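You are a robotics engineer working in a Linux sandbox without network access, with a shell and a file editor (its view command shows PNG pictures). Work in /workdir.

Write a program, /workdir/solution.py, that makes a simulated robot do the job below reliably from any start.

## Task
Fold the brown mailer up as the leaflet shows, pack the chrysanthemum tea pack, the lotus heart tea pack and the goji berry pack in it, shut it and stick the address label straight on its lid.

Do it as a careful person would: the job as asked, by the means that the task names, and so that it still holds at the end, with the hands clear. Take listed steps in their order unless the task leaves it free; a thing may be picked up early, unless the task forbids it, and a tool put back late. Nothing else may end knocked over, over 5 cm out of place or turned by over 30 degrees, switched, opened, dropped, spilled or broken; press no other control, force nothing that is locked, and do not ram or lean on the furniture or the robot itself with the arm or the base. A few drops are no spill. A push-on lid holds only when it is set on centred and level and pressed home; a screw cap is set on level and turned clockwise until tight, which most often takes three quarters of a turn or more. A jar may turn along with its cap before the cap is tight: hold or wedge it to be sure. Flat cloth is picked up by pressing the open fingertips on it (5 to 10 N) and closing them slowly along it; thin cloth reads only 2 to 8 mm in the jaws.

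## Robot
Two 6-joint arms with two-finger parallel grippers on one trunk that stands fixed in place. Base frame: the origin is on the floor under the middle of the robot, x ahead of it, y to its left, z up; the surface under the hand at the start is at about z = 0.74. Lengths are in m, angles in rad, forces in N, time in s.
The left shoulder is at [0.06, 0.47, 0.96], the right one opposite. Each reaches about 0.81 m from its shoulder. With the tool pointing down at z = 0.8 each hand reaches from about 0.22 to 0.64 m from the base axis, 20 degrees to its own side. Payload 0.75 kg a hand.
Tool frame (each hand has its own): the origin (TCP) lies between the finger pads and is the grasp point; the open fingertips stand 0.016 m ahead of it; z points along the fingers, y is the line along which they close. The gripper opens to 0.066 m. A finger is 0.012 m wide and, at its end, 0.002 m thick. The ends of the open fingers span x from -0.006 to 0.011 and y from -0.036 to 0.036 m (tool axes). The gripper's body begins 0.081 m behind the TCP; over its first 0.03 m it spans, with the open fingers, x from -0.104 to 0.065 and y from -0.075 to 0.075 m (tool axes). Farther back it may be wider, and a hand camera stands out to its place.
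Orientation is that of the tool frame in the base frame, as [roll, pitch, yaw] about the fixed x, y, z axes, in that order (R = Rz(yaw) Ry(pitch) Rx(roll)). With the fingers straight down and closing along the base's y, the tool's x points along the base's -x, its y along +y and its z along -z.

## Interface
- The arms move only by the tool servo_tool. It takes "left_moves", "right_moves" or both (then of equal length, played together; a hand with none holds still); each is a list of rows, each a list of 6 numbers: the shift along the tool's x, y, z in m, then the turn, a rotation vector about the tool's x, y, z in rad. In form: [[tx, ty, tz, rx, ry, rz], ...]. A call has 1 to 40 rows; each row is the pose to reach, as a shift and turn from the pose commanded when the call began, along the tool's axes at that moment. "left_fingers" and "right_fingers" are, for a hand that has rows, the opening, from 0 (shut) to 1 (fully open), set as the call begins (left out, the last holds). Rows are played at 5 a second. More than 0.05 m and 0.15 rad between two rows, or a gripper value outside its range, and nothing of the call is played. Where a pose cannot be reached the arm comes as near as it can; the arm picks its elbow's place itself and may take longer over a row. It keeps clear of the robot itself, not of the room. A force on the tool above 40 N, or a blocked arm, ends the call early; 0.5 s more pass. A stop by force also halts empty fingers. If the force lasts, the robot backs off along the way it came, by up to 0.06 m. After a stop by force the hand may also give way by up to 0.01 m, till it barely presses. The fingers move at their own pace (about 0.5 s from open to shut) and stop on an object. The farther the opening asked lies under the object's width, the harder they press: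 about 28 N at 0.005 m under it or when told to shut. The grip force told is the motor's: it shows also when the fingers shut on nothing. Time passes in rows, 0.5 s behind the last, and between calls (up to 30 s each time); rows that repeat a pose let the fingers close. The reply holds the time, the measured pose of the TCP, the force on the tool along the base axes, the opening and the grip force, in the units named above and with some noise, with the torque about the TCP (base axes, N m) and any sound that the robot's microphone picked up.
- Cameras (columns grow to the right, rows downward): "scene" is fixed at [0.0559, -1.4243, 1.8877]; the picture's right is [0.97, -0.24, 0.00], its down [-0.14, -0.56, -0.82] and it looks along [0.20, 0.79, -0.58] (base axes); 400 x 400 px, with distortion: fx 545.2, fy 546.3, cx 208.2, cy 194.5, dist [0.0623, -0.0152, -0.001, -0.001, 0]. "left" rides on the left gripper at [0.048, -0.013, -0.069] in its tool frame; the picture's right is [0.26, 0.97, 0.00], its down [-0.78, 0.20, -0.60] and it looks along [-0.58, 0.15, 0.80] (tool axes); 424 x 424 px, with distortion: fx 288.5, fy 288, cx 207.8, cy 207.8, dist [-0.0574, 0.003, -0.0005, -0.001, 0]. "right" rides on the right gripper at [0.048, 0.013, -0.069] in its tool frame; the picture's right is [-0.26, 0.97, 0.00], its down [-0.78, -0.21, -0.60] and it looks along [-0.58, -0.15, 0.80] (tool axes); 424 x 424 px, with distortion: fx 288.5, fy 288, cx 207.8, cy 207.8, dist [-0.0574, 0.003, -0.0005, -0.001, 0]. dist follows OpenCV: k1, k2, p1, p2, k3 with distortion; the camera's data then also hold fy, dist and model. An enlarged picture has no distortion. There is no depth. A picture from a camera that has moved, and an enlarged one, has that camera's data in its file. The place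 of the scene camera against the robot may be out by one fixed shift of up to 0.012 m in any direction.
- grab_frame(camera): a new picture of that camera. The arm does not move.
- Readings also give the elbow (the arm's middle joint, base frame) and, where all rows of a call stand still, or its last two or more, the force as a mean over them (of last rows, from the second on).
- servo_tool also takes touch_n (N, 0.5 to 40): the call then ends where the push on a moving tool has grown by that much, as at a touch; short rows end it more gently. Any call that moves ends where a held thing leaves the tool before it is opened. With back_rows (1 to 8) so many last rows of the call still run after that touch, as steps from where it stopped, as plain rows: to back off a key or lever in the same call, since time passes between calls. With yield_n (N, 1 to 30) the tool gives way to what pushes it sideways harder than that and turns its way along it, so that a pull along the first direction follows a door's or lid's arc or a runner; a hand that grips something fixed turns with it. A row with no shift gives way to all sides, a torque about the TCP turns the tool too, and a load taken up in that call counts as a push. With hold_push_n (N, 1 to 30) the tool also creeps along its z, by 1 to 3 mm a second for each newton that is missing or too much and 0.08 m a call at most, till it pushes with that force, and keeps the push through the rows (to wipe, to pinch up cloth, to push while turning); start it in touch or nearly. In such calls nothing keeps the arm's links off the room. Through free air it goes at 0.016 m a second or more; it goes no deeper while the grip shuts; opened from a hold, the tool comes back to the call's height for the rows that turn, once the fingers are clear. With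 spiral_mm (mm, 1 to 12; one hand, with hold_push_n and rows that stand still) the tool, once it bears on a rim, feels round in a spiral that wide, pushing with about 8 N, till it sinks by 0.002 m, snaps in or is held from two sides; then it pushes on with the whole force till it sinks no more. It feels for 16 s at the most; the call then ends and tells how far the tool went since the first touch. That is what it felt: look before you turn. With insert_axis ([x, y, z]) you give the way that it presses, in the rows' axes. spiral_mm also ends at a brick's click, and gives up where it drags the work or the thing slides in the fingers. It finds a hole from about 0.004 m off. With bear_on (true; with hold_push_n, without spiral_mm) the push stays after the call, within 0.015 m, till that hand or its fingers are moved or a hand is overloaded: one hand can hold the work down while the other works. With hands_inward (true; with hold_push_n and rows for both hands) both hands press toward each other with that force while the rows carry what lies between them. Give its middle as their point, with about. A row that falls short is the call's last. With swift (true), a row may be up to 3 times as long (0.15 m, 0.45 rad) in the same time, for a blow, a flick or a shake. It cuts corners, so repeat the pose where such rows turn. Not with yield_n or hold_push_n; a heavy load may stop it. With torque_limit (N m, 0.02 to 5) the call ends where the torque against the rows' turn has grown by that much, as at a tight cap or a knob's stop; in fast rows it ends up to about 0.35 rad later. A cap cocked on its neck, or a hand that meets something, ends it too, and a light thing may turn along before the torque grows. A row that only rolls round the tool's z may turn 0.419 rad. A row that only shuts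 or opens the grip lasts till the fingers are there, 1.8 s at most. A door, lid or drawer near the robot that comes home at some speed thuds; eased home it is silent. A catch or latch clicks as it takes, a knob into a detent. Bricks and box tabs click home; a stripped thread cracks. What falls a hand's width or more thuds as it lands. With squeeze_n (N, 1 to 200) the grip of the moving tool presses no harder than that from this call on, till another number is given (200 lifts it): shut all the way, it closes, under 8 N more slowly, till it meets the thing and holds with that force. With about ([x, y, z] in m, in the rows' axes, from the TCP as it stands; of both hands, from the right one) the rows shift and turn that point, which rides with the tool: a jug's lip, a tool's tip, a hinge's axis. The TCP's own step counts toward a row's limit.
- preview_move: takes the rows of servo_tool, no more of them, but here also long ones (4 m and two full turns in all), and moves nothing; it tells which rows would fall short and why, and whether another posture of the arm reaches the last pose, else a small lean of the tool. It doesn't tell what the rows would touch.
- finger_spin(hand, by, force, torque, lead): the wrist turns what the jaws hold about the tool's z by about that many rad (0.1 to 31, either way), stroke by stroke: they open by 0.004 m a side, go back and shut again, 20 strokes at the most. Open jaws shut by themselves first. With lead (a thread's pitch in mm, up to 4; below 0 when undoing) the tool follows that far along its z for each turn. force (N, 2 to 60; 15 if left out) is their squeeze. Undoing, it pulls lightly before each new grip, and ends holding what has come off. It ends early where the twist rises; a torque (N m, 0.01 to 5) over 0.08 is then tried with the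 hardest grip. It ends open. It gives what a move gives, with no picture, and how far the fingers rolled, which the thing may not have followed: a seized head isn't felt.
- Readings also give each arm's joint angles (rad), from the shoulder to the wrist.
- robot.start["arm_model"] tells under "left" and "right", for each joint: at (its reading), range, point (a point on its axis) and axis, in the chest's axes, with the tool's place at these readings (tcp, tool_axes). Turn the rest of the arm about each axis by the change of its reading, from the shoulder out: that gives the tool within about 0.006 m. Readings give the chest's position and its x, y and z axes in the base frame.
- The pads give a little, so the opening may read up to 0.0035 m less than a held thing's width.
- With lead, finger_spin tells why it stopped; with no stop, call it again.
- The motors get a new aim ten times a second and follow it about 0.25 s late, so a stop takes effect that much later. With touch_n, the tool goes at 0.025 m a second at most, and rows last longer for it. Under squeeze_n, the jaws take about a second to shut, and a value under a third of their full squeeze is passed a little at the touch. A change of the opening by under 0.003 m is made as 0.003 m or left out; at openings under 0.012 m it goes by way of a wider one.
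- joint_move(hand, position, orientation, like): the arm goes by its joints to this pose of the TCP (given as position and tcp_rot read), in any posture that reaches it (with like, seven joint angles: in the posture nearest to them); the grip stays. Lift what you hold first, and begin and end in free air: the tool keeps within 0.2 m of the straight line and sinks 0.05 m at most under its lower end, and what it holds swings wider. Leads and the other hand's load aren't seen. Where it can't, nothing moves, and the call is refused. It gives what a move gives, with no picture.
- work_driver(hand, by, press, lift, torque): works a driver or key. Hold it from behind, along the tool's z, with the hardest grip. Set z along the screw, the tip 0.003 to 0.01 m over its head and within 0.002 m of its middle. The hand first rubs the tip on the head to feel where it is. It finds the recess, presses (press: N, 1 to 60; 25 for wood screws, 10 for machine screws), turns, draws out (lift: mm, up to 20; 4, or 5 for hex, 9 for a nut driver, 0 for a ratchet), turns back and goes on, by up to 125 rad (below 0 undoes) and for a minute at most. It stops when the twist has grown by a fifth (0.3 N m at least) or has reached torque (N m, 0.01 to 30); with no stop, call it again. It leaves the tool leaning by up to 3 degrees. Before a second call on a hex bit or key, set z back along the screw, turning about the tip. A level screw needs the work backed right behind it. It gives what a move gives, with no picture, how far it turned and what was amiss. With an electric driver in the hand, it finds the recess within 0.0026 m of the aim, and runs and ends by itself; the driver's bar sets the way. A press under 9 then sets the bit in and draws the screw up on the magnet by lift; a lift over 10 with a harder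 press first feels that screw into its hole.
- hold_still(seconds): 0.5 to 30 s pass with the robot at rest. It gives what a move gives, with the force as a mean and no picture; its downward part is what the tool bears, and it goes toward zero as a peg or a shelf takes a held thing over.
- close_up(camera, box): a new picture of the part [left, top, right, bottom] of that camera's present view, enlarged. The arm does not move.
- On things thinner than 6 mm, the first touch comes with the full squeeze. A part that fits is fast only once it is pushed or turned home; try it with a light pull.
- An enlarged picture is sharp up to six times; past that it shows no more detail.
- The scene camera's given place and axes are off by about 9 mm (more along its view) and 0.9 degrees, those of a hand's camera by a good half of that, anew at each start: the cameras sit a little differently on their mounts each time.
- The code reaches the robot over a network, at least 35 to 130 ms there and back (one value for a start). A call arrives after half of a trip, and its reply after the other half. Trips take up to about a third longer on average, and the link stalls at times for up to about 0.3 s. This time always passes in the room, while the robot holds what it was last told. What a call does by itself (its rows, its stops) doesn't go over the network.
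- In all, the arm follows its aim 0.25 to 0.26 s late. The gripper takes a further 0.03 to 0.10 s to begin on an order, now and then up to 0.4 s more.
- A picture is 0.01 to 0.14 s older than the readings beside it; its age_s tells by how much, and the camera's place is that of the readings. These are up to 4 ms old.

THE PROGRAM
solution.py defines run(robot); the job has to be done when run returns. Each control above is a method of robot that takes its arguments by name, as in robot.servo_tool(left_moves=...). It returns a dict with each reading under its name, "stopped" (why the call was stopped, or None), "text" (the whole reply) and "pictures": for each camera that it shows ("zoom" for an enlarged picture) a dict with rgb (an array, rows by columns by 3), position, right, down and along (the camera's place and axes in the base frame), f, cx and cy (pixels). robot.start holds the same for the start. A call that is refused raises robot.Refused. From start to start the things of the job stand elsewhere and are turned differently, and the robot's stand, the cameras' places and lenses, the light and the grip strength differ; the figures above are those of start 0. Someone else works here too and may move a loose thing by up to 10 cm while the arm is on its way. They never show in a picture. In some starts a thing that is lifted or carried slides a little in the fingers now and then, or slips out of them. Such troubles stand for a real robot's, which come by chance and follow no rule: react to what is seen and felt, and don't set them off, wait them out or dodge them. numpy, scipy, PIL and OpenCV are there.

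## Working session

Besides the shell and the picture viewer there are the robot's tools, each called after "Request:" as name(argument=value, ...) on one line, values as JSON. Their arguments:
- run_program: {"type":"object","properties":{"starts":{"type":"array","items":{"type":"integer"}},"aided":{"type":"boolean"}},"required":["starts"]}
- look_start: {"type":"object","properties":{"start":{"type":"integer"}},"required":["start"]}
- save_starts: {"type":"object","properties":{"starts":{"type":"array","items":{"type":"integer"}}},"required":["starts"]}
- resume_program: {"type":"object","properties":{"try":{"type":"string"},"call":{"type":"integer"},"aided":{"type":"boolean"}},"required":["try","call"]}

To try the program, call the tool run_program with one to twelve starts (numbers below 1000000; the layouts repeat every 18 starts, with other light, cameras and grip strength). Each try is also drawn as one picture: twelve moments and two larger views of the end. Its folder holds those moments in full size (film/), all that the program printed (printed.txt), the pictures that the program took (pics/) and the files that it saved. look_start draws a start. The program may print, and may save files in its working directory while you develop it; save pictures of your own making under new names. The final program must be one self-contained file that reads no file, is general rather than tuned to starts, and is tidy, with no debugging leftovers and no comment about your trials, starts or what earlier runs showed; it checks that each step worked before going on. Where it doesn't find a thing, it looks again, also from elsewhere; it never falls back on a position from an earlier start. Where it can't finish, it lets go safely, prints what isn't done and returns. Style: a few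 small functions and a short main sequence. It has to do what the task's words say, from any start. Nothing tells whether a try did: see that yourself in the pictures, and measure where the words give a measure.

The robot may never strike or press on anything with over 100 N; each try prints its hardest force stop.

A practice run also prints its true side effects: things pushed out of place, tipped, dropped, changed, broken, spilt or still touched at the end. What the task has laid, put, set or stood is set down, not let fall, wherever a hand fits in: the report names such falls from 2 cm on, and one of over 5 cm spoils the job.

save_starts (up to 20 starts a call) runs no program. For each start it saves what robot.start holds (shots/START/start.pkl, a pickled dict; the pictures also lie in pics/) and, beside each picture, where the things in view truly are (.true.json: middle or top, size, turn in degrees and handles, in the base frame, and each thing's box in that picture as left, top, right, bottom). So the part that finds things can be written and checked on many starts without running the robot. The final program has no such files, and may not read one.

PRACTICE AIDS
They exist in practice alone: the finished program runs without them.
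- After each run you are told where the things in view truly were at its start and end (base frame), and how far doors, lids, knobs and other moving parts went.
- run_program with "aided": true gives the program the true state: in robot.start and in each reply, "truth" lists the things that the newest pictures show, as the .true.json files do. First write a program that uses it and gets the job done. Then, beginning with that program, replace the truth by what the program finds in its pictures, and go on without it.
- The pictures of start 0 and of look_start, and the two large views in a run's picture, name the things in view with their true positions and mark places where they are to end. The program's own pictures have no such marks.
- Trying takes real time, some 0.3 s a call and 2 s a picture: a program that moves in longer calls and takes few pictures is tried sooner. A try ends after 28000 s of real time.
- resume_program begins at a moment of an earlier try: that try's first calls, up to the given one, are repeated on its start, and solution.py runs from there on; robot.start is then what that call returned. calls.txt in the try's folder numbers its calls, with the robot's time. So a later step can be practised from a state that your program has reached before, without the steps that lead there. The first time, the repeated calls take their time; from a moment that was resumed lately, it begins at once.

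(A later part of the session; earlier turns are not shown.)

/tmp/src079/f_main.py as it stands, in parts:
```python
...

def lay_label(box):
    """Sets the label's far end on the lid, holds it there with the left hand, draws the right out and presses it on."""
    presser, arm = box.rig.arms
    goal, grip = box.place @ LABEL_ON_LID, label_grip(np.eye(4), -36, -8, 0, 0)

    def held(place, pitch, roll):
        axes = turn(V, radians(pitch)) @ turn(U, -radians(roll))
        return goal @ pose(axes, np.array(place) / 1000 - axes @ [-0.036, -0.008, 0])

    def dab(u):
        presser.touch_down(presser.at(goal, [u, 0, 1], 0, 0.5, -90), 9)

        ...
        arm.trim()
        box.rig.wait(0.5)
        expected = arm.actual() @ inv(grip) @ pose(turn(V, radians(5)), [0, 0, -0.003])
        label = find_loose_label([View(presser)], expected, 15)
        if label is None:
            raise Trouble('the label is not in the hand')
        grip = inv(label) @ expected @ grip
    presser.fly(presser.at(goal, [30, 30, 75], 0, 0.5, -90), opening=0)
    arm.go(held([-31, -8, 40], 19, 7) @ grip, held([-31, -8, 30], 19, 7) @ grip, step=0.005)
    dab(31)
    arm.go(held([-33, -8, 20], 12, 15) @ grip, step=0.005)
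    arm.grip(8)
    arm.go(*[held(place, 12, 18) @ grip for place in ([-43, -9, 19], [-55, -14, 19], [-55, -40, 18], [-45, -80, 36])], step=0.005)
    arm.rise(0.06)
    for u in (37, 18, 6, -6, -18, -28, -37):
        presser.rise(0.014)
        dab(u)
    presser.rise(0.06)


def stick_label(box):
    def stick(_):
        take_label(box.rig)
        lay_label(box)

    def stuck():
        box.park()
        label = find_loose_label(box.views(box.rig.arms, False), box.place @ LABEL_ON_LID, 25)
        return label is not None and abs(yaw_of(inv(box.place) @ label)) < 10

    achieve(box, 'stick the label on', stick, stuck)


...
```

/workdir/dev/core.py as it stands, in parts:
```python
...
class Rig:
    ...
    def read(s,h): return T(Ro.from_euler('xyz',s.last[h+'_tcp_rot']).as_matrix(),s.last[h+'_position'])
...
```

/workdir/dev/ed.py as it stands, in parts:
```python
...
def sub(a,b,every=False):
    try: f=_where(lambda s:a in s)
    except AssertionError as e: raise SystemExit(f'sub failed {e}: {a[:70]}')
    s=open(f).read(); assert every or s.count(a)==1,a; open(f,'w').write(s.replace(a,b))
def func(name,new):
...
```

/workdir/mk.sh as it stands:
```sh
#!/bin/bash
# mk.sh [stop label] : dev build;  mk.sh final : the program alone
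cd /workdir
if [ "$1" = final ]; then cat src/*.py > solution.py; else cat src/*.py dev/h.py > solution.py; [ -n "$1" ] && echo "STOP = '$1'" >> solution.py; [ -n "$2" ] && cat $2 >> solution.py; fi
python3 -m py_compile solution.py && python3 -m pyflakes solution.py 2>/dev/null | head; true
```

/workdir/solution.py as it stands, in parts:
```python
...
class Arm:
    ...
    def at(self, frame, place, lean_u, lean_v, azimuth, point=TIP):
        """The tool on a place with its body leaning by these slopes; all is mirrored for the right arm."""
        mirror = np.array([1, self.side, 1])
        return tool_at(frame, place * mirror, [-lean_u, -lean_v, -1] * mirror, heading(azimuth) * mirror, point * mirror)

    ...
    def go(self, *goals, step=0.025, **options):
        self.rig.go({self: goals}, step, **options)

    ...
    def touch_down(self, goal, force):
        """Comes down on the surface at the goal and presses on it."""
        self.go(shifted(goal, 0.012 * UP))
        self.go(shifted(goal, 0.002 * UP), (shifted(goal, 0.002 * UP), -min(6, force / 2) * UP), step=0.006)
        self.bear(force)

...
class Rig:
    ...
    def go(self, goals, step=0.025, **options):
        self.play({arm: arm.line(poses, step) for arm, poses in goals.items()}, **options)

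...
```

Request:
run_program(starts=[302], aided=true)

```text
start 302: the program ran to its end; ended at 1103 s after 644 calls; force stops 0; side effects: none; picture: runs/083_start302/film.png
truly, at the start (base frame, m): brown mailer middle [0.298, -0.014, 0.741], turned -102.0 degrees; chrysanthemum tea pack middle [0.44, 0.478, 0.756], turned -162.0 degrees; brown mailer inside top [0.302, -0.015, 0.743], turned -102.0 degrees; lotus heart tea pack middle [0.463, 0.393, 0.756], turned -169.0 degrees; goji berry pack middle [0.486, 0.308, 0.756], turned -163.0 degrees; address label middle [0.322, -0.411, 0.815], turned -72.0 degrees; tea board middle [0.463, 0.393, 0.744], turned -165.0 degrees; brown mailer left inner wall middle [0.341, 0.184, 0.742], turned to -0.0 degrees (shut 90.0, open 0.0); brown mailer left wall top middle [0.334, 0.149, 0.742], turned to -0.0 degrees (shut 90.0, open 0.0); brown mailer front wall middle [0.209, 0.006, 0.741], turned to 0.0 degrees (shut 90.0, open 0.0); brown mailer back wall middle [0.388, -0.033, 0.741], turned to -0.0 degrees (shut 90.0, open 0.0); brown mailer left outer wall middle [0.326, 0.114, 0.741], turned to 0.0 degrees (shut 90.0, open 0.0); brown mailer right outer wall middle [0.27, -0.142, 0.741], turned to 0.0 degrees (shut 90.0, open 0.0); brown mailer left front ear middle [0.236, 0.124, 0.741], turned to -0.0 degrees (shut 90.0, open 0.0); brown mailer right front ear middle [0.184, -0.113, 0.741], turned to -0.0 degrees (shut 90.0, open 0.0); brown mailer right back ear middle [0.36, -0.151, 0.741], turned to 0.0 degrees (shut 90.0, open 0.0)
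truly, at the end (base frame, m): address label middle [0.313, -0.017, 0.806], turned -77.0 degrees; brown mailer left wall top middle [0.289, 0.096, 0.806], turned to 90.5 degrees (shut 90.0, open 0.0); brown mailer right wall top middle [0.331, -0.089, 0.806], turned to 91.3 degrees (shut 90.0, open 0.0); brown mailer left outer wall middle [0.288, 0.099, 0.774], turned to 89.6 degrees (shut 90.0, open 0.0); brown mailer left lid wing middle [0.292, 0.087, 0.78], turned to 93.5 degrees (shut 90.0, open 0.0); brown mailer right front ear middle [0.299, -0.097, 0.773], turned to 89.5 degrees (shut 90.0, open 0.0); brown mailer left inner wall middle [0.29, 0.092, 0.774], turned to 88.9 degrees (shut 90.0, open 0.0); brown mailer right lid wing middle [0.33, -0.081, 0.78], turned to 90.3 degrees (shut 90.0, open 0.0); brown mailer right outer wall middle [0.332, -0.093, 0.774], turned to 89.6 degrees (shut 90.0, open 0.0); brown mailer right inner wall middle [0.33, -0.086, 0.774], turned to 88.1 degrees (shut 90.0, open 0.0); brown mailer front wall middle [0.252, -0.01, 0.774], turned to 89.4 degrees (shut 90.0, open 0.0); brown mailer tuck flap middle [0.255, -0.009, 0.773], turned to 88.3 degrees (shut 90.0, open 0.0); brown mailer lid middle [0.31, 0.003, 0.804], turned to 91.3 degrees (shut 90.0, open 0.0); brown mailer back wall middle [0.367, 0.016, 0.774], turned to 91.0 degrees (shut 90.0, open 0.0); label feeder middle [0.358, -0.393, 0.777], turned -74.0 degrees; tea board middle [0.463, 0.393, 0.744], turned -165.0 degrees
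truly, parts that move: brown mailer left inner wall turns from 90 (shut) to 0 (open) degrees: -0 at the start, -0 to 108.8 on the way, 88.9 at the end; brown mailer left wall top turns from 90 (shut) to 0 (open) degrees: -0 at the start, -0.3 to 99.4 on the way, 90.5 at the end; brown mailer front wall turns from 90 (shut) to 0 (open) degrees: 0 at the start, 0 to 145.3 on the way, 89.4 at the end; brown mailer back wall turns from 90 (shut) to 0 (open) degrees: -0 at the start, -0 to 155.2 on the way, 91 at the end; brown mailer left outer wall turns from 90 (shut) to 0 (open) degrees: 0 at the start, -0.2 to 90.4 on the way, 89.6 at the end; brown mailer right outer wall turns from 90 (shut) to 0 (open) degrees: 0 at the start, 0 to 90.4 on the way, 89.6 at the end; brown mailer left front ear turns from 90 (shut) to 0 (open) degrees: -0 at the start, -24 to 155.2 on the way, 89.5 at the end; brown mailer right front ear turns from 90 (shut) to 0 (open) degrees: -0 at the start, -24 to 154.8 on the way, 89.5 at the end
```

```bash
cd /workdir; ls runs/083_start302/mark_*; tail -16 runs/083_start302/log.txt | cut -c1-150; grep -B3 -A7 -m1 "touch_down<dab" runs/083_start302/trace.txt | cut -c1-140; echo; grep -B3 -A7 -m1 "touch_down<dab" runs/076_start114/trace.txt | cut -c1-140;  echo; grep -B3 -A7 -m1 "touch_down<dab" runs/073_start23/trace.txt | cut -c1-140
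```

```text
runs/083_start302/mark_0573.pkl
  inbox {'chry': -53, 'lotu': 49, 'goji': -2} true chry[1 -53 -0]z11 lotu[3 50 -5]z11 goji[6 -1 180]z11
shut @523 t885
  #526 q0.28 mv[-1 -1 0] err[-0 -1 1]  F9
.fold the tuck flap @526 t890
  sight q0.20 -0.1
  #537 q0.25 mv[-2 -1 -0] err[0 -2 0]  F24
  #549 q0.25 mv[2 1 0] err[1 -0 0] tuck=54/55 F25
.shut the lid @549 t930
  #572 q0.30 mv[-25 3 12] err[2 -1 0] lid=91 tuck=85 F24 cpu49
stick_label @573 t1010
.stick the label on @573 t1010
  label [4 -1 0]
  #595 label c0.86 seen [0 7 -2] true [-0 7 -1]z109
  #600 label c0.84 seen [-0 0 1] true [0 0 3]z98
  #644 label c0.45 seen [-4 1 0] true [-4 1 -0]z66
end t 1103.0 calls 644
598 trim<lay_label r[-27 -36 111] F[ 3 3 -4] w0 box[-2 1 -0] lab[8 -2 3]z98t24
601 lay_label<stick l[ 31 7 148] F[ 5 -5 -1] w0 box[-2 1 -0] lab[7 -2 3]z98t24
602 lay_label<stick r[-29 -36 96] F[-2 -3 3] w0 box[-2 1 -0] lab[6 -1 2]z85t22
603 touch_down<dab l[ 30 -23 85] F[-4 6 2] w0 box[-2 1 -0] lab[6 -1 2]z85t22
604 touch_down<dab l[ 29 -22 72] F[ 1 -2 3] w0 box[-2 1 -0] lab[5 -1 -0]z85t41
605 bear<touch_down l[ 27 -22 70] F[ 1 -2 6] w0 box[-2 1 -0] lab[5 -1 -1]z85t47
606 bear<touch_down l[ 26 -22 69] F[ 2 -4 8] w0 box[-2 1 -0] lab[4 -1 -1]z85t50
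607 lay_label<stick r[-32 -35 88] F[ 2 2 -4] w0 box[-2 1 -0] lab[3 -0 -0]z81t39
608 grip<lay_label r[-33 -36 87] F[ 3 3 -4] w8 box[-2 1 -0] lab[2 0 -0]z80t20
609 lay_label<stick r[ -44 -106 102] F[ 3 3 -5] w8 box[-2 1 -0] lab[-1 -0 -0]z68t4
610 rise<lay_label r[ -45 -107 163] F[ 3 2 -3] w8 box[-2 1 -0] lab[-1 -0 -0]z68t4

664 lay_label<stick r[-30 -36 112] F[-3 -3 3] w0 box[-1 0 -0] lab[5 -1 3]z101t24
667 lay_label<stick l[ 31 11 141] F[ 5 -5 -1] w0 box[-1 0 -0] lab[6 -0 3]z102t24
668 lay_label<stick r[-30 -36 96] F[-3 -3 4] w0 box[-1 0 -0] lab[5 -0 3]z86t23
669 touch_down<dab l[ 30 -17 81] F[-4 4 2] w0 box[-1 0 -0] lab[5 -0 3]z86t23
670 touch_down<dab l[ 28 -21 70] F[0 0 8] w0 box[-1 0 -0] lab[5 -1 7]z85t47
671 lay_label<stick r[-31 -35 91] F[-1 -5 -2] w0 box[-1 0 -0] lab[3 -1 6]z83t43
672 grip<lay_label r[-31 -35 90] F[ 0 -2 -2] w8 box[-1 0 -0] lab[4 -1 6]z84t45
673 lay_label<stick r[ -42 -107 104] F[ 3 3 -4] w8 box[-1 0 -0] lab[0 -6 5]z69t6
674 rise<lay_label r[ -42 -108 165] F[ 3 3 -3] w8 box[-1 0 -0] lab[0 -6 5]z69t6
675 rise<lay_label l[ 28 -20 83] F[ 1 0 -4] w0 box[-1 1 -0] lab[0 -6 5]z66t2
676 touch_down<dab l[ 34 -18 81] F[-4 4 2] w0 box[-1 1 -0] lab[0 -6 5]z66t2

629 lay_label<stick r[-28 -34 113] F[0 0 1] w0 box[-1 1 -1] lab[5 0 4]z99t24
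632 lay_label<stick l[ 28 9 138] F[ 4 -6 -1] w0 box[-1 1 -1] lab[4 -1 4]z97t24
633 lay_label<stick r[-25 -35 99] F[-1 -2 2] w0 box[-1 1 -1] lab[7 -0 4]z86t24
634 touch_down<dab l[ 28 -18 75] F[-2 6 1] w0 box[-1 1 -1] lab[7 -0 7]z86t32
635 touch_down<dab l[ 27 -22 70] F[ 0 0 12] w0 box[-1 1 -1] lab[7 -2 12]z86t49
636 bear<touch_down l[ 27 -22 70] F[-2 3 8] w0 box[-1 1 -1] lab[7 -2 12]z86t49
637 lay_label<stick r[-27 -34 93] F[ 0 -5 2] w0 box[-1 1 -1] lab[5 -2 8]z83t43
638 grip<lay_label r[-26 -35 91] F[ 3 1 -2] w8 box[-1 1 -1] lab[7 -3 7]z82t43
639 lay_label<stick r[ -31 -105 103] F[ 4 2 -4] w8 box[-1 1 -1] lab[3 -8 7]z70t8
640 rise<lay_label r[ -32 -107 162] F[ 3 3 -2] w8 box[-1 1 -1] lab[3 -8 7]z70t8
641 rise<lay_label l[ 26 -19 80] F[ 1 -1 -3] w0 box[-1 1 -1] lab[3 -8 7]z66t2
```

```bash
cd /workdir; python3 - <<'E'
import re
s=open('src/f_main.py').read()
f=s[s.index('def lay_label'):s.index('def stick_label')]
f=f.replace("arm.go(held([-31, -8, 40], 19, 7) @ grip, held([-31, -8, 30], 19, 7) @ grip, step=0.005)\n    dab(31)",
"arm.go(held([-31, -8, 40], X['p'], X['r']) @ grip, held([-31, -8, X['z']], X['p'], X['r']) @ grip, step=0.005)\n    presser.touch_down(presser.at(goal, [X['u'], X['v'], 1], 0, 0.5, -90), X['f'])")
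f=f.replace("    for u in (37, 18","    raise SystemExit\n    for u in (37, 18")
open('dev/x_label.py','w').write("\nX = dict(p=19, r=7, z=30, u=31, v=0, f=9)\nMARKS = ()\n"+f+"""
_run2 = run
def run(robot):
    try: _run2(robot)
    except SystemExit: pass
""")
E
cat > xl.sh <<'E'
#!/bin/bash
# xl.sh "k=v, ..." : show the last label experiment, build the next
cd /workdir; d=$(ls -d runs/* | tail -1); tail -1 $d/solution.py; grep -B2 -A7 -m1 "touch_down<" $d/trace.txt | sed 's/ box\[[^]]*\]//; s/  */ /g' | cut -c1-90
./mk.sh "" dev/x_label.py; echo "X.update($1)" >> solution.py
E
chmod +x xl.sh; ./xl.sh "v=-7" >/dev/null; tail -3 solution.py
```

```text
    try: _run2(robot)
    except SystemExit: pass
X.update(v=-7)
```

Request:
resume_program(try="083_start302", call=573, aided=true)

```text
start 302: the program ran to its end; ended at 1067 s after 37 calls; force stops 0; side effects: tp label is still touched; picture: runs/084_start302/film.png
truly, at the start (base frame, m): brown mailer middle [0.298, -0.014, 0.741], turned -102.0 degrees; chrysanthemum tea pack middle [0.44, 0.478, 0.756], turned -162.0 degrees; brown mailer inside top [0.302, -0.015, 0.743], turned -102.0 degrees; lotus heart tea pack middle [0.463, 0.393, 0.756], turned -169.0 degrees; goji berry pack middle [0.486, 0.308, 0.756], turned -163.0 degrees; address label middle [0.322, -0.411, 0.815], turned -72.0 degrees; tea board middle [0.463, 0.393, 0.744], turned -165.0 degrees; brown mailer left inner wall middle [0.341, 0.184, 0.742], turned to -0.0 degrees (shut 90.0, open 0.0); brown mailer left wall top middle [0.334, 0.149, 0.742], turned to -0.0 degrees (shut 90.0, open 0.0); brown mailer front wall middle [0.209, 0.006, 0.741], turned to 0.0 degrees (shut 90.0, open 0.0);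 brown mailer back wall middle [0.388, -0.033, 0.741], turned to -0.0 degrees (shut 90.0, open 0.0); brown mailer left outer wall middle [0.326, 0.114, 0.741], turned to 0.0 degrees (shut 90.0, open 0.0); brown mailer right outer wall middle [0.27, -0.142, 0.741], turned to 0.0 degrees (shut 90.0, open 0.0); brown mailer left front ear middle [0.236, 0.124, 0.741], turned to -0.0 degrees (shut 90.0, open 0.0); brown mailer right front ear middle [0.184, -0.113, 0.741], turned to -0.0 degrees (shut 90.0, open 0.0); brown mailer right back ear middle [0.36, -0.151, 0.741], turned to 0.0 degrees (shut 90.0, open 0.0)
truly, at the end (base frame, m): address label middle [0.313, -0.016, 0.808], turned -78.0 degrees; brown mailer lid middle [0.311, 0.003, 0.804], turned to 91.4 degrees (shut 90.0, open 0.0); brown mailer back wall middle [0.367, 0.016, 0.774], turned to 91.0 degrees (shut 90.0, open 0.0); brown mailer right wall top middle [0.331, -0.09, 0.806], turned to 91.3 degrees (shut 90.0, open 0.0); brown mailer right lid wing middle [0.33, -0.082, 0.78], turned to 90.3 degrees (shut 90.0, open 0.0); brown mailer right inner wall middle [0.331, -0.086, 0.774], turned to 88.1 degrees (shut 90.0, open 0.0); brown mailer right outer wall middle [0.332, -0.093, 0.774], turned to 89.6 degrees (shut 90.0, open 0.0); brown mailer tuck flap middle [0.255, -0.01, 0.773], turned to 88.2 degrees (shut 90.0, open 0.0); brown mailer front wall middle [0.252, -0.011, 0.774], turned to 89.4 degrees (shut 90.0, open 0.0); brown mailer right front ear middle [0.299, -0.097, 0.773], turned to 89.5 degrees (shut 90.0, open 0.0); brown mailer left lid wing middle [0.292, 0.086, 0.78], turned to 93.6 degrees (shut 90.0, open 0.0); brown mailer left wall top middle [0.289, 0.096, 0.806],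 turned to 90.5 degrees (shut 90.0, open 0.0); brown mailer left inner wall middle [0.29, 0.092, 0.774], turned to 88.9 degrees (shut 90.0, open 0.0); brown mailer left outer wall middle [0.288, 0.099, 0.774], turned to 89.6 degrees (shut 90.0, open 0.0); label feeder middle [0.359, -0.393, 0.777], turned -73.0 degrees; mailer leaflet middle [0.752, 0.02, 0.873], turned -94.0 degrees
truly, parts that move: brown mailer left inner wall turns from 90 (shut) to 0 (open) degrees: -0 at the start, -0 to 108.8 on the way, 88.9 at the end; brown mailer left wall top turns from 90 (shut) to 0 (open) degrees: -0 at the start, -0.3 to 99.4 on the way, 90.5 at the end; brown mailer front wall turns from 90 (shut) to 0 (open) degrees: 0 at the start, 0 to 145.3 on the way, 89.4 at the end; brown mailer back wall turns from 90 (shut) to 0 (open) degrees: -0 at the start, -0 to 155.2 on the way, 91 at the end; brown mailer left outer wall turns from 90 (shut) to 0 (open) degrees: 0 at the start, -0.2 to 90.4 on the way, 89.6 at the end; brown mailer right outer wall turns from 90 (shut) to 0 (open) degrees: 0 at the start, 0 to 90.4 on the way, 89.6 at the end; brown mailer left front ear turns from 90 (shut) to 0 (open) degrees: -0 at the start, -24 to 155.2 on the way, 89.5 at the end; brown mailer right front ear turns from 90 (shut) to 0 (open) degrees: -0 at the start, -24 to 154.8 on the way, 89.5 at the end
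```

```bash
cd /workdir; ./xl.sh "v=7"
```

```text
X.update(v=-7)
601 lay_label<stick l[ 31 7 148] F[ 4 -6 -1] w0 lab[6 -1 2]z99t24
602 lay_label<stick r[-29 -36 96] F[-3 -2 3] w0 lab[6 1 2]z85t22
603 touch_down<lay_label l[ 30 -30 85] F[-4 6 1] w0 lab[6 1 2]z85t22
604 touch_down<lay_label l[ 29 -29 71] F[0 1 4] w0 lab[5 1 -1]z85t41
605 bear<touch_down l[ 28 -29 70] F[-1 -1 6] w0 lab[5 1 -1]z85t47
606 bear<touch_down l[ 27 -29 70] F[ 1 -3 7] w0 lab[5 1 -1]z85t48
607 lay_label<stick r[-31 -35 88] F[ 4 3 -5] w0 lab[3 1 -1]z81t39
608 grip<lay_label r[-33 -35 87] F[ 3 2 -4] w8 lab[2 1 -1]z80t20
609 lay_label<stick r[ -44 -105 103] F[ 3 2 -4] w8 lab[-1 1 -1]z68t5
610 rise<lay_label r[ -45 -106 163] F[ 4 2 -4] w8 lab[-1 1 -1]z68t5
```

Request:
resume_program(try="083_start302", call=573, aided=true)

```text
start 302: the program ran to its end; ended at 1065 s after 35 calls; force stops 0; side effects: tp label is still touched; tp label does not stay where it was left; picture: runs/085_start302/film.png
truly, at the start (base frame, m): brown mailer middle [0.298, -0.014, 0.741], turned -102.0 degrees; chrysanthemum tea pack middle [0.44, 0.478, 0.756], turned -162.0 degrees; brown mailer inside top [0.302, -0.015, 0.743], turned -102.0 degrees; lotus heart tea pack middle [0.463, 0.393, 0.756], turned -169.0 degrees; goji berry pack middle [0.486, 0.308, 0.756], turned -163.0 degrees; address label middle [0.322, -0.411, 0.815], turned -72.0 degrees; tea board middle [0.463, 0.393, 0.744], turned -165.0 degrees; brown mailer left inner wall middle [0.341, 0.184, 0.742], turned to -0.0 degrees (shut 90.0, open 0.0); brown mailer left wall top middle [0.334, 0.149, 0.742], turned to -0.0 degrees (shut 90.0, open 0.0); brown mailer front wall middle [0.209, 0.006, 0.741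], turned to 0.0 degrees (shut 90.0, open 0.0); brown mailer back wall middle [0.388, -0.033, 0.741], turned to -0.0 degrees (shut 90.0, open 0.0); brown mailer left outer wall middle [0.326, 0.114, 0.741], turned to 0.0 degrees (shut 90.0, open 0.0); brown mailer right outer wall middle [0.27, -0.142, 0.741], turned to 0.0 degrees (shut 90.0, open 0.0); brown mailer left front ear middle [0.236, 0.124, 0.741], turned to -0.0 degrees (shut 90.0, open 0.0); brown mailer right front ear middle [0.184, -0.113, 0.741], turned to -0.0 degrees (shut 90.0, open 0.0); brown mailer right back ear middle [0.36, -0.151, 0.741], turned to 0.0 degrees (shut 90.0, open 0.0)
truly, at the end (base frame, m): address label middle [0.316, -0.02, 0.814], turned -70.0 degrees; brown mailer lid middle [0.311, 0.003, 0.804], turned to 91.4 degrees (shut 90.0, open 0.0); brown mailer back wall middle [0.367, 0.016, 0.774], turned to 90.9 degrees (shut 90.0, open 0.0); brown mailer right wall top middle [0.331, -0.09, 0.806], turned to 91.3 degrees (shut 90.0, open 0.0); brown mailer right lid wing middle [0.33, -0.082, 0.78], turned to 90.3 degrees (shut 90.0, open 0.0); brown mailer tuck flap middle [0.255, -0.01, 0.773], turned to 88.2 degrees (shut 90.0, open 0.0); brown mailer front wall middle [0.252, -0.01, 0.774], turned to 89.4 degrees (shut 90.0, open 0.0); brown mailer right inner wall middle [0.33, -0.086, 0.774], turned to 88.1 degrees (shut 90.0, open 0.0); brown mailer left lid wing middle [0.292, 0.087, 0.78], turned to 93.6 degrees (shut 90.0, open 0.0); brown mailer left wall top middle [0.289, 0.096, 0.806], turned to 90.5 degrees (shut 90.0, open 0.0); brown mailer right outer wall middle [0.332, -0.093, 0.774], turned to 89.6 degrees (shut 90.0, open 0.0); brown mailer left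 inner wall middle [0.29, 0.092, 0.774], turned to 88.9 degrees (shut 90.0, open 0.0); brown mailer left outer wall middle [0.289, 0.099, 0.774], turned to 89.6 degrees (shut 90.0, open 0.0); brown mailer right front ear middle [0.299, -0.097, 0.773], turned to 89.5 degrees (shut 90.0, open 0.0); label feeder middle [0.36, -0.393, 0.777], turned -73.0 degrees; mailer leaflet middle [0.752, 0.02, 0.873], turned -94.0 degrees
truly, parts that move: brown mailer left inner wall turns from 90 (shut) to 0 (open) degrees: -0 at the start, -0 to 88.9 on the way, 88.9 at the end; brown mailer left wall top turns from 90 (shut) to 0 (open) degrees: -0 at the start, -0 to 90.5 on the way, 90.5 at the end; brown mailer front wall turns from 90 (shut) to 0 (open) degrees: 0 at the start, 0 to 89.4 on the way, 89.4 at the end; brown mailer back wall turns from 90 (shut) to 0 (open) degrees: -0 at the start, -0 to 91.2 on the way, 90.9 at the end; brown mailer left outer wall turns from 90 (shut) to 0 (open) degrees: 0 at the start, 0 to 89.6 on the way, 89.6 at the end; brown mailer right outer wall turns from 90 (shut) to 0 (open) degrees: 0 at the start, 0 to 89.6 on the way, 89.6 at the end; brown mailer left front ear turns from 90 (shut) to 0 (open) degrees: -0 at the start, -0 to -0 on the way, -0 at the end; brown mailer right front ear turns from 90 (shut) to 0 (open) degrees: -0 at the start, -0 to 89.7 on the way, 89.5 at the end
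```

```bash
cd /workdir; ./xl.sh "z=25"
```

```text
X.update(v=7)
600 lay_label<stick l[ 30 7 147] F[ 4 -5 -2] w0 lab[5 -1 4]z97t24
601 lay_label<stick r[-29 -33 98] F[-3 -4 4] w0 lab[6 1 3]z86t23
602 touch_down<lay_label l[ 32 -16 85] F[-4 5 1] w0 lab[6 1 3]z86t23
603 touch_down<lay_label l[ 29 -17 71] F[ 1 -1 3] w0 lab[5 1 3]z86t40
604 bear<touch_down l[ 27 -16 69] F[ 3 -4 8] w0 lab[4 1 9]z85t46
605 lay_label<stick r[-33 -33 89] F[ 1 0 -2] w0 lab[2 0 7]z82t37
606 grip<lay_label r[-32 -34 88] F[ 3 2 -3] w8 lab[3 -0 7]z81t37
607 lay_label<stick r[ -43 -106 102] F[ 3 2 -5] w8 lab[1 -4 7]z74t17
608 rise<lay_label r[ -44 -107 165] F[ 4 3 -3] w8 lab[1 -4 7]z74t16
```

Request:
resume_program(try="083_start302", call=573, aided=true)

```text
start 302: the program ran to its end; ended at 1061 s after 35 calls; force stops 0; side effects: tp label is still touched; picture: runs/086_start302/film.png
truly, at the start (base frame, m): brown mailer middle [0.298, -0.014, 0.741], turned -102.0 degrees; chrysanthemum tea pack middle [0.44, 0.478, 0.756], turned -162.0 degrees; brown mailer inside top [0.302, -0.015, 0.743], turned -102.0 degrees; lotus heart tea pack middle [0.463, 0.393, 0.756], turned -169.0 degrees; goji berry pack middle [0.486, 0.308, 0.756], turned -163.0 degrees; address label middle [0.322, -0.411, 0.815], turned -72.0 degrees; tea board middle [0.463, 0.393, 0.744], turned -165.0 degrees; brown mailer left inner wall middle [0.341, 0.184, 0.742], turned to -0.0 degrees (shut 90.0, open 0.0); brown mailer left wall top middle [0.334, 0.149, 0.742], turned to -0.0 degrees (shut 90.0, open 0.0); brown mailer front wall middle [0.209, 0.006, 0.741], turned to 0.0 degrees (shut 90.0, open 0.0); brown mailer back wall middle [0.388, -0.033, 0.741], turned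 to -0.0 degrees (shut 90.0, open 0.0); brown mailer left outer wall middle [0.326, 0.114, 0.741], turned to 0.0 degrees (shut 90.0, open 0.0); brown mailer right outer wall middle [0.27, -0.142, 0.741], turned to 0.0 degrees (shut 90.0, open 0.0); brown mailer left front ear middle [0.236, 0.124, 0.741], turned to -0.0 degrees (shut 90.0, open 0.0); brown mailer right front ear middle [0.184, -0.113, 0.741], turned to -0.0 degrees (shut 90.0, open 0.0); brown mailer right back ear middle [0.36, -0.151, 0.741], turned to 0.0 degrees (shut 90.0, open 0.0)
truly, at the end (base frame, m): address label middle [0.315, -0.016, 0.809], turned -77.0 degrees; brown mailer lid middle [0.31, 0.003, 0.804], turned to 91.2 degrees (shut 90.0, open 0.0); brown mailer back wall middle [0.367, 0.016, 0.774], turned to 91.1 degrees (shut 90.0, open 0.0); brown mailer right wall top middle [0.331, -0.09, 0.806], turned to 91.3 degrees (shut 90.0, open 0.0); brown mailer right lid wing middle [0.33, -0.082, 0.78], turned to 90.3 degrees (shut 90.0, open 0.0); brown mailer right inner wall middle [0.33, -0.087, 0.774], turned to 88.1 degrees (shut 90.0, open 0.0); brown mailer tuck flap middle [0.255, -0.01, 0.773], turned to 88.4 degrees (shut 90.0, open 0.0); brown mailer front wall middle [0.252, -0.011, 0.774], turned to 89.2 degrees (shut 90.0, open 0.0); brown mailer right outer wall middle [0.332, -0.094, 0.774], turned to 89.6 degrees (shut 90.0, open 0.0); brown mailer left lid wing middle [0.291, 0.086, 0.78], turned to 93.6 degrees (shut 90.0, open 0.0); brown mailer left wall top middle [0.289, 0.095, 0.806], turned to 90.5 degrees (shut 90.0, open 0.0); brown mailer right front ear middle [0.299, -0.098, 0.773], turned to 89.5 degrees (shut 90.0, open 0.0); brown mailer left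 inner wall middle [0.289, 0.092, 0.774], turned to 88.9 degrees (shut 90.0, open 0.0); brown mailer left outer wall middle [0.288, 0.099, 0.774], turned to 89.6 degrees (shut 90.0, open 0.0); label feeder middle [0.36, -0.394, 0.777], turned -72.0 degrees; mailer leaflet middle [0.752, 0.02, 0.873], turned -94.0 degrees
truly, parts that move: brown mailer left inner wall turns from 90 (shut) to 0 (open) degrees: -0 at the start, -0 to 88.9 on the way, 88.9 at the end; brown mailer left wall top turns from 90 (shut) to 0 (open) degrees: -0 at the start, -0 to 90.5 on the way, 90.5 at the end; brown mailer front wall turns from 90 (shut) to 0 (open) degrees: 0 at the start, 0 to 89.2 on the way, 89.2 at the end; brown mailer back wall turns from 90 (shut) to 0 (open) degrees: -0 at the start, -0 to 91.2 on the way, 91.1 at the end; brown mailer left outer wall turns from 90 (shut) to 0 (open) degrees: 0 at the start, 0 to 89.6 on the way, 89.6 at the end; brown mailer right outer wall turns from 90 (shut) to 0 (open) degrees: 0 at the start, 0 to 89.6 on the way, 89.6 at the end; brown mailer left front ear turns from 90 (shut) to 0 (open) degrees: -0 at the start, -0 to -0 on the way, -0 at the end; brown mailer right front ear turns from 90 (shut) to 0 (open) degrees: -0 at the start, -0 to 89.7 on the way, 89.5 at the end
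```

```bash
cd /workdir; ./xl.sh "z=35"
```

```text
X.update(z=25)
599 lay_label<stick l[ 31 8 147] F[ 4 -6 -1] w0 lab[9 1 3]z99t24
600 lay_label<stick r[-30 -33 92] F[-2 -3 3] w0 lab[7 1 2]z83t19
601 touch_down<lay_label l[ 31 -23 86] F[-3 6 1] w0 lab[7 1 2]z83t19
602 touch_down<lay_label l[ 29 -23 71] F[ 1 -3 3] w0 lab[7 1 -0]z83t34
603 bear<touch_down l[ 29 -22 69] F[-1 0 5] w0 lab[6 1 -0]z83t42
604 bear<touch_down l[ 28 -22 69] F[ 2 -3 10] w0 lab[6 1 -0]z82t44
605 lay_label<stick r[-32 -33 86] F[ 4 6 -6] w0 lab[4 1 -0]z80t35
606 grip<lay_label r[-34 -33 86] F[ 3 2 -4] w8 lab[3 1 -0]z79t19
607 lay_label<stick r[ -43 -105 103] F[ 3 2 -3] w8 lab[1 0 -0]z69t5
608 rise<lay_label r[ -45 -106 165] F[ 4 3 -3] w8 lab[1 0 -0]z69t5
```

Request:
resume_program(try="083_start302", call=573, aided=true)

```text
start 302: the program ran to its end; ended at 1061 s after 35 calls; force stops 0; side effects: tp label is still touched; picture: runs/087_start302/film.png
truly, at the start (base frame, m): brown mailer middle [0.298, -0.014, 0.741], turned -102.0 degrees; chrysanthemum tea pack middle [0.44, 0.478, 0.756], turned -162.0 degrees; brown mailer inside top [0.302, -0.015, 0.743], turned -102.0 degrees; lotus heart tea pack middle [0.463, 0.393, 0.756], turned -169.0 degrees; goji berry pack middle [0.486, 0.308, 0.756], turned -163.0 degrees; address label middle [0.322, -0.411, 0.815], turned -72.0 degrees; tea board middle [0.463, 0.393, 0.744], turned -165.0 degrees; brown mailer left inner wall middle [0.341, 0.184, 0.742], turned to -0.0 degrees (shut 90.0, open 0.0); brown mailer left wall top middle [0.334, 0.149, 0.742], turned to -0.0 degrees (shut 90.0, open 0.0); brown mailer front wall middle [0.209, 0.006, 0.741], turned to 0.0 degrees (shut 90.0, open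 0.0); brown mailer back wall middle [0.388, -0.033, 0.741], turned to -0.0 degrees (shut 90.0, open 0.0); brown mailer left outer wall middle [0.326, 0.114, 0.741], turned to 0.0 degrees (shut 90.0, open 0.0); brown mailer right outer wall middle [0.27, -0.142, 0.741], turned to 0.0 degrees (shut 90.0, open 0.0); brown mailer left front ear middle [0.236, 0.124, 0.741], turned to -0.0 degrees (shut 90.0, open 0.0); brown mailer right front ear middle [0.184, -0.113, 0.741], turned to -0.0 degrees (shut 90.0, open 0.0); brown mailer right back ear middle [0.36, -0.151, 0.741], turned to 0.0 degrees (shut 90.0, open 0.0)
truly, at the end (base frame, m): address label middle [0.311, -0.017, 0.808], turned -76.0 degrees; brown mailer lid middle [0.31, 0.003, 0.804], turned to 91.2 degrees (shut 90.0, open 0.0); brown mailer back wall middle [0.367, 0.016, 0.774], turned to 91.1 degrees (shut 90.0, open 0.0); brown mailer right wall top middle [0.331, -0.09, 0.806], turned to 91.3 degrees (shut 90.0, open 0.0); brown mailer right lid wing middle [0.33, -0.082, 0.78], turned to 90.3 degrees (shut 90.0, open 0.0); brown mailer right inner wall middle [0.33, -0.086, 0.774], turned to 88.1 degrees (shut 90.0, open 0.0); brown mailer tuck flap middle [0.255, -0.01, 0.773], turned to 88.4 degrees (shut 90.0, open 0.0); brown mailer right outer wall middle [0.332, -0.093, 0.774], turned to 89.6 degrees (shut 90.0, open 0.0); brown mailer front wall middle [0.252, -0.01, 0.774], turned to 89.3 degrees (shut 90.0, open 0.0); brown mailer left lid wing middle [0.292, 0.086, 0.78], turned to 93.6 degrees (shut 90.0, open 0.0); brown mailer left wall top middle [0.289, 0.096, 0.806], turned to 90.5 degrees (shut 90.0, open 0.0); brown mailer right front ear middle [0.299, -0.097, 0.773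], turned to 89.5 degrees (shut 90.0, open 0.0); brown mailer left inner wall middle [0.29, 0.092, 0.774], turned to 88.9 degrees (shut 90.0, open 0.0); brown mailer left outer wall middle [0.288, 0.099, 0.774], turned to 89.6 degrees (shut 90.0, open 0.0); label feeder middle [0.359, -0.394, 0.777], turned -73.0 degrees; mailer leaflet middle [0.752, 0.02, 0.873], turned -94.0 degrees
truly, parts that move: brown mailer left inner wall turns from 90 (shut) to 0 (open) degrees: -0 at the start, -0 to 88.9 on the way, 88.9 at the end; brown mailer left wall top turns from 90 (shut) to 0 (open) degrees: -0 at the start, -0 to 90.5 on the way, 90.5 at the end; brown mailer front wall turns from 90 (shut) to 0 (open) degrees: 0 at the start, 0 to 89.3 on the way, 89.3 at the end; brown mailer back wall turns from 90 (shut) to 0 (open) degrees: -0 at the start, -0 to 91.2 on the way, 91.1 at the end; brown mailer left outer wall turns from 90 (shut) to 0 (open) degrees: 0 at the start, 0 to 89.6 on the way, 89.6 at the end; brown mailer right outer wall turns from 90 (shut) to 0 (open) degrees: 0 at the start, 0 to 89.6 on the way, 89.6 at the end; brown mailer left front ear turns from 90 (shut) to 0 (open) degrees: -0 at the start, -0 to -0 on the way, -0 at the end; brown mailer right front ear turns from 90 (shut) to 0 (open) degrees: -0 at the start, -0 to 89.7 on the way, 89.5 at the end
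```

```bash
cd /workdir; ./xl.sh "u=24"
```

```text
X.update(z=35)
599 lay_label<stick l[ 32 9 148] F[ 4 -6 -1] w0 lab[8 -0 3]z99t23
600 lay_label<stick r[-30 -34 101] F[-3 -2 3] w0 lab[6 0 4]z88t25
601 touch_down<lay_label l[ 32 -23 87] F[-3 5 1] w0 lab[6 0 4]z88t25
602 touch_down<lay_label l[ 31 -23 72] F[ 0 -1 3] w0 lab[5 0 -0]z88t45
603 bear<touch_down l[ 30 -23 71] F[ 1 -2 6] w0 lab[5 0 -0]z88t50
604 bear<touch_down l[ 29 -23 71] F[ 1 -3 8] w0 lab[4 1 -0]z87t53
605 lay_label<stick r[-29 -34 92] F[-1 -3 1] w0 lab[4 1 1]z83t54
606 grip<lay_label r[-29 -33 89] F[ 1 0 -3] w8 lab[4 1 1]z79t55
607 lay_label<stick r[ -44 -106 103] F[ 4 2 -4] w8 lab[-4 0 1]z68t3
608 rise<lay_label r[ -45 -107 164] F[ 3 3 -4] w8 lab[-4 0 1]z68t3
```

```bash
cd /workdir; ./xl.sh "v=-19" >/dev/null
```

```text
(no output)
```

Request:
resume_program(try="083_start302", call=573, aided=true)

```text
start 302: the program ran to its end; ended at 1060 s after 35 calls; force stops 0; side effects: tp label is still touched; picture: runs/088_start302/film.png
truly, at the start (base frame, m): brown mailer middle [0.298, -0.014, 0.741], turned -102.0 degrees; chrysanthemum tea pack middle [0.44, 0.478, 0.756], turned -162.0 degrees; brown mailer inside top [0.302, -0.015, 0.743], turned -102.0 degrees; lotus heart tea pack middle [0.463, 0.393, 0.756], turned -169.0 degrees; goji berry pack middle [0.486, 0.308, 0.756], turned -163.0 degrees; address label middle [0.322, -0.411, 0.815], turned -72.0 degrees; tea board middle [0.463, 0.393, 0.744], turned -165.0 degrees; brown mailer left inner wall middle [0.341, 0.184, 0.742], turned to -0.0 degrees (shut 90.0, open 0.0); brown mailer left wall top middle [0.334, 0.149, 0.742], turned to -0.0 degrees (shut 90.0, open 0.0); brown mailer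 front wall middle [0.209, 0.006, 0.741], turned to 0.0 degrees (shut 90.0, open 0.0); brown mailer back wall middle [0.388, -0.033, 0.741], turned to -0.0 degrees (shut 90.0, open 0.0); brown mailer left outer wall middle [0.326, 0.114, 0.741], turned to 0.0 degrees (shut 90.0, open 0.0); brown mailer right outer wall middle [0.27, -0.142, 0.741], turned to 0.0 degrees (shut 90.0, open 0.0); brown mailer left front ear middle [0.236, 0.124, 0.741], turned to -0.0 degrees (shut 90.0, open 0.0); brown mailer right front ear middle [0.184, -0.113, 0.741], turned to -0.0 degrees (shut 90.0, open 0.0); brown mailer right back ear middle [0.36, -0.151, 0.741], turned to 0.0 degrees (shut 90.0, open 0.0)
truly, at the end (base frame, m): address label middle [0.314, -0.015, 0.808], turned -79.0 degrees; brown mailer lid middle [0.31, 0.003, 0.804], turned to 91.5 degrees (shut 90.0, open 0.0); brown mailer back wall middle [0.367, 0.015, 0.774], turned to 90.9 degrees (shut 90.0, open 0.0); brown mailer right wall top middle [0.33, -0.091, 0.806], turned to 91.3 degrees (shut 90.0, open 0.0); brown mailer right lid wing middle [0.329, -0.082, 0.78], turned to 90.3 degrees (shut 90.0, open 0.0); brown mailer right inner wall middle [0.329, -0.087, 0.774], turned to 88.1 degrees (shut 90.0, open 0.0); brown mailer right outer wall middle [0.331, -0.094, 0.774], turned to 89.6 degrees (shut 90.0, open 0.0); brown mailer right front ear middle [0.298, -0.098, 0.773], turned to 89.5 degrees (shut 90.0, open 0.0); brown mailer tuck flap middle [0.255, -0.01, 0.773], turned to 88.1 degrees (shut 90.0, open 0.0); brown mailer front wall middle [0.252, -0.01, 0.774], turned to 89.4 degrees (shut 90.0, open 0.0); brown mailer left lid wing middle [0.292, 0.086, 0.78], turned to 93.6 degrees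 (shut 90.0, open 0.0); brown mailer left wall top middle [0.289, 0.095, 0.806], turned to 90.5 degrees (shut 90.0, open 0.0); brown mailer left inner wall middle [0.29, 0.092, 0.774], turned to 88.9 degrees (shut 90.0, open 0.0); brown mailer left outer wall middle [0.288, 0.099, 0.774], turned to 89.6 degrees (shut 90.0, open 0.0); label feeder middle [0.359, -0.392, 0.777], turned -71.0 degrees; mailer leaflet middle [0.752, 0.02, 0.873], turned -94.0 degrees
truly, parts that move: brown mailer left inner wall turns from 90 (shut) to 0 (open) degrees: -0 at the start, -0 to 88.9 on the way, 88.9 at the end; brown mailer left wall top turns from 90 (shut) to 0 (open) degrees: -0 at the start, -0 to 90.5 on the way, 90.5 at the end; brown mailer front wall turns from 90 (shut) to 0 (open) degrees: 0 at the start, 0 to 89.4 on the way, 89.4 at the end; brown mailer back wall turns from 90 (shut) to 0 (open) degrees: -0 at the start, -0 to 91.2 on the way, 90.9 at the end; brown mailer left outer wall turns from 90 (shut) to 0 (open) degrees: 0 at the start, 0 to 89.6 on the way, 89.6 at the end; brown mailer right outer wall turns from 90 (shut) to 0 (open) degrees: 0 at the start, 0 to 89.6 on the way, 89.6 at the end; brown mailer left front ear turns from 90 (shut) to 0 (open) degrees: -0 at the start, -0 to -0 on the way, -0 at the end; brown mailer right front ear turns from 90 (shut) to 0 (open) degrees: -0 at the start, -0 to 89.7 on the way, 89.5 at the end
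```

```bash
cd /workdir; ./xl.sh "v=-13"
```

```text
X.update(v=-19)
600 lay_label<stick l[ 31 7 148] F[ 5 -6 -1] w0 lab[8 -0 3]z99t24
601 lay_label<stick r[-29 -33 97] F[-3 -3 3] w0 lab[7 -0 3]z86t23
602 touch_down<lay_label l[ 33 -41 86] F[-4 6 1] w0 lab[8 -0 3]z85t22
603 touch_down<lay_label l[ 30 -42 71] F[0 0 2] w0 lab[5 -1 -0]z85t43
604 bear<touch_down l[ 27 -42 69] F[ 2 -3 10] w0 lab[5 -1 -1]z85t52
605 lay_label<stick r[-32 -34 87] F[ 1 0 -4] w0 lab[3 -1 -2]z82t40
606 grip<lay_label r[-34 -33 85] F[ 3 2 -5] w8 lab[1 -1 -2]z80t31
607 lay_label<stick r[ -45 -105 102] F[ 3 2 -5] w8 lab[-0 2 -2]z68t5
608 rise<lay_label r[ -46 -106 164] F[ 4 3 -3] w8 lab[-0 2 -2]z68t4
```

Request:
resume_program(try="083_start302", call=573, aided=true)

```text
start 302: the program ran to its end; ended at 1067 s after 37 calls; force stops 0; side effects: tp label is still touched; picture: runs/089_start302/film.png
truly, at the start (base frame, m): brown mailer middle [0.298, -0.014, 0.741], turned -102.0 degrees; chrysanthemum tea pack middle [0.44, 0.478, 0.756], turned -162.0 degrees; brown mailer inside top [0.302, -0.015, 0.743], turned -102.0 degrees; lotus heart tea pack middle [0.463, 0.393, 0.756], turned -169.0 degrees; goji berry pack middle [0.486, 0.308, 0.756], turned -163.0 degrees; address label middle [0.322, -0.411, 0.815], turned -72.0 degrees; tea board middle [0.463, 0.393, 0.744], turned -165.0 degrees; brown mailer left inner wall middle [0.341, 0.184, 0.742], turned to -0.0 degrees (shut 90.0, open 0.0); brown mailer left wall top middle [0.334, 0.149, 0.742], turned to -0.0 degrees (shut 90.0, open 0.0); brown mailer front wall middle [0.209, 0.006, 0.741], turned to 0.0 degrees (shut 90.0, open 0.0); brown mailer back wall middle [0.388, -0.033, 0.741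], turned to -0.0 degrees (shut 90.0, open 0.0); brown mailer left outer wall middle [0.326, 0.114, 0.741], turned to 0.0 degrees (shut 90.0, open 0.0); brown mailer right outer wall middle [0.27, -0.142, 0.741], turned to 0.0 degrees (shut 90.0, open 0.0); brown mailer left front ear middle [0.236, 0.124, 0.741], turned to -0.0 degrees (shut 90.0, open 0.0); brown mailer right front ear middle [0.184, -0.113, 0.741], turned to -0.0 degrees (shut 90.0, open 0.0); brown mailer right back ear middle [0.36, -0.151, 0.741], turned to 0.0 degrees (shut 90.0, open 0.0)
truly, at the end (base frame, m): address label middle [0.315, -0.012, 0.809], turned -83.0 degrees; brown mailer lid middle [0.311, 0.003, 0.804], turned to 91.5 degrees (shut 90.0, open 0.0); brown mailer back wall middle [0.367, 0.016, 0.774], turned to 90.9 degrees (shut 90.0, open 0.0); brown mailer right wall top middle [0.331, -0.09, 0.806], turned to 91.3 degrees (shut 90.0, open 0.0); brown mailer right lid wing middle [0.33, -0.082, 0.78], turned to 90.3 degrees (shut 90.0, open 0.0); brown mailer right inner wall middle [0.33, -0.086, 0.774], turned to 88.1 degrees (shut 90.0, open 0.0); brown mailer right outer wall middle [0.332, -0.093, 0.774], turned to 89.6 degrees (shut 90.0, open 0.0); brown mailer tuck flap middle [0.255, -0.01, 0.773], turned to 88.1 degrees (shut 90.0, open 0.0); brown mailer front wall middle [0.252, -0.01, 0.774], turned to 89.4 degrees (shut 90.0, open 0.0); brown mailer right front ear middle [0.299, -0.097, 0.773], turned to 89.5 degrees (shut 90.0, open 0.0); brown mailer left lid wing middle [0.292, 0.086, 0.78], turned to 93.6 degrees (shut 90.0, open 0.0); brown mailer left wall top middle [0.289, 0.096, 0.806], turned to 90.5 degrees (shut 90.0, open 0.0); brown mailer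 left inner wall middle [0.29, 0.092, 0.774], turned to 88.9 degrees (shut 90.0, open 0.0); brown mailer left outer wall middle [0.289, 0.099, 0.774], turned to 89.6 degrees (shut 90.0, open 0.0); label feeder middle [0.361, -0.401, 0.777], turned -69.0 degrees; mailer leaflet middle [0.752, 0.02, 0.873], turned -94.0 degrees
truly, parts that move: brown mailer left inner wall turns from 90 (shut) to 0 (open) degrees: -0 at the start, -0 to 88.9 on the way, 88.9 at the end; brown mailer left wall top turns from 90 (shut) to 0 (open) degrees: -0 at the start, -0 to 90.5 on the way, 90.5 at the end; brown mailer front wall turns from 90 (shut) to 0 (open) degrees: 0 at the start, 0 to 89.4 on the way, 89.4 at the end; brown mailer back wall turns from 90 (shut) to 0 (open) degrees: -0 at the start, -0 to 91.2 on the way, 90.9 at the end; brown mailer left outer wall turns from 90 (shut) to 0 (open) degrees: 0 at the start, 0 to 89.6 on the way, 89.6 at the end; brown mailer right outer wall turns from 90 (shut) to 0 (open) degrees: 0 at the start, 0 to 89.6 on the way, 89.6 at the end; brown mailer left front ear turns from 90 (shut) to 0 (open) degrees: -0 at the start, -0 to -0 on the way, -0 at the end; brown mailer right front ear turns from 90 (shut) to 0 (open) degrees: -0 at the start, -0 to 89.7 on the way, 89.5 at the end
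```

```bash
cd /workdir; ./xl.sh "v=-8"
```

```text
X.update(v=-13)
602 lay_label<stick l[ 32 7 147] F[ 3 -5 -1] w0 lab[6 -2 3]z98t24
603 lay_label<stick r[-28 -35 97] F[-2 -2 4] w0 lab[7 -0 3]z86t23
604 touch_down<lay_label l[ 30 -35 87] F[-3 6 1] w0 lab[7 -0 3]z86t23
605 touch_down<lay_label l[ 31 -36 72] F[ 0 -1 3] w0 lab[6 0 1]z86t41
606 bear<touch_down l[ 30 -35 71] F[ 1 -3 7] w0 lab[6 0 -1]z86t48
607 lay_label<stick r[-30 -36 86] F[ 2 1 -4] w0 lab[4 -2 -5]z85t45
608 grip<lay_label r[-31 -35 87] F[ 3 2 -4] w8 lab[3 -2 -5]z86t37
609 lay_label<stick r[ -43 -105 102] F[ 2 2 -4] w8 lab[1 4 -6]z70t9
610 rise<lay_label r[ -43 -106 163] F[ 4 2 -4] w8 lab[1 4 -6]z69t8
```

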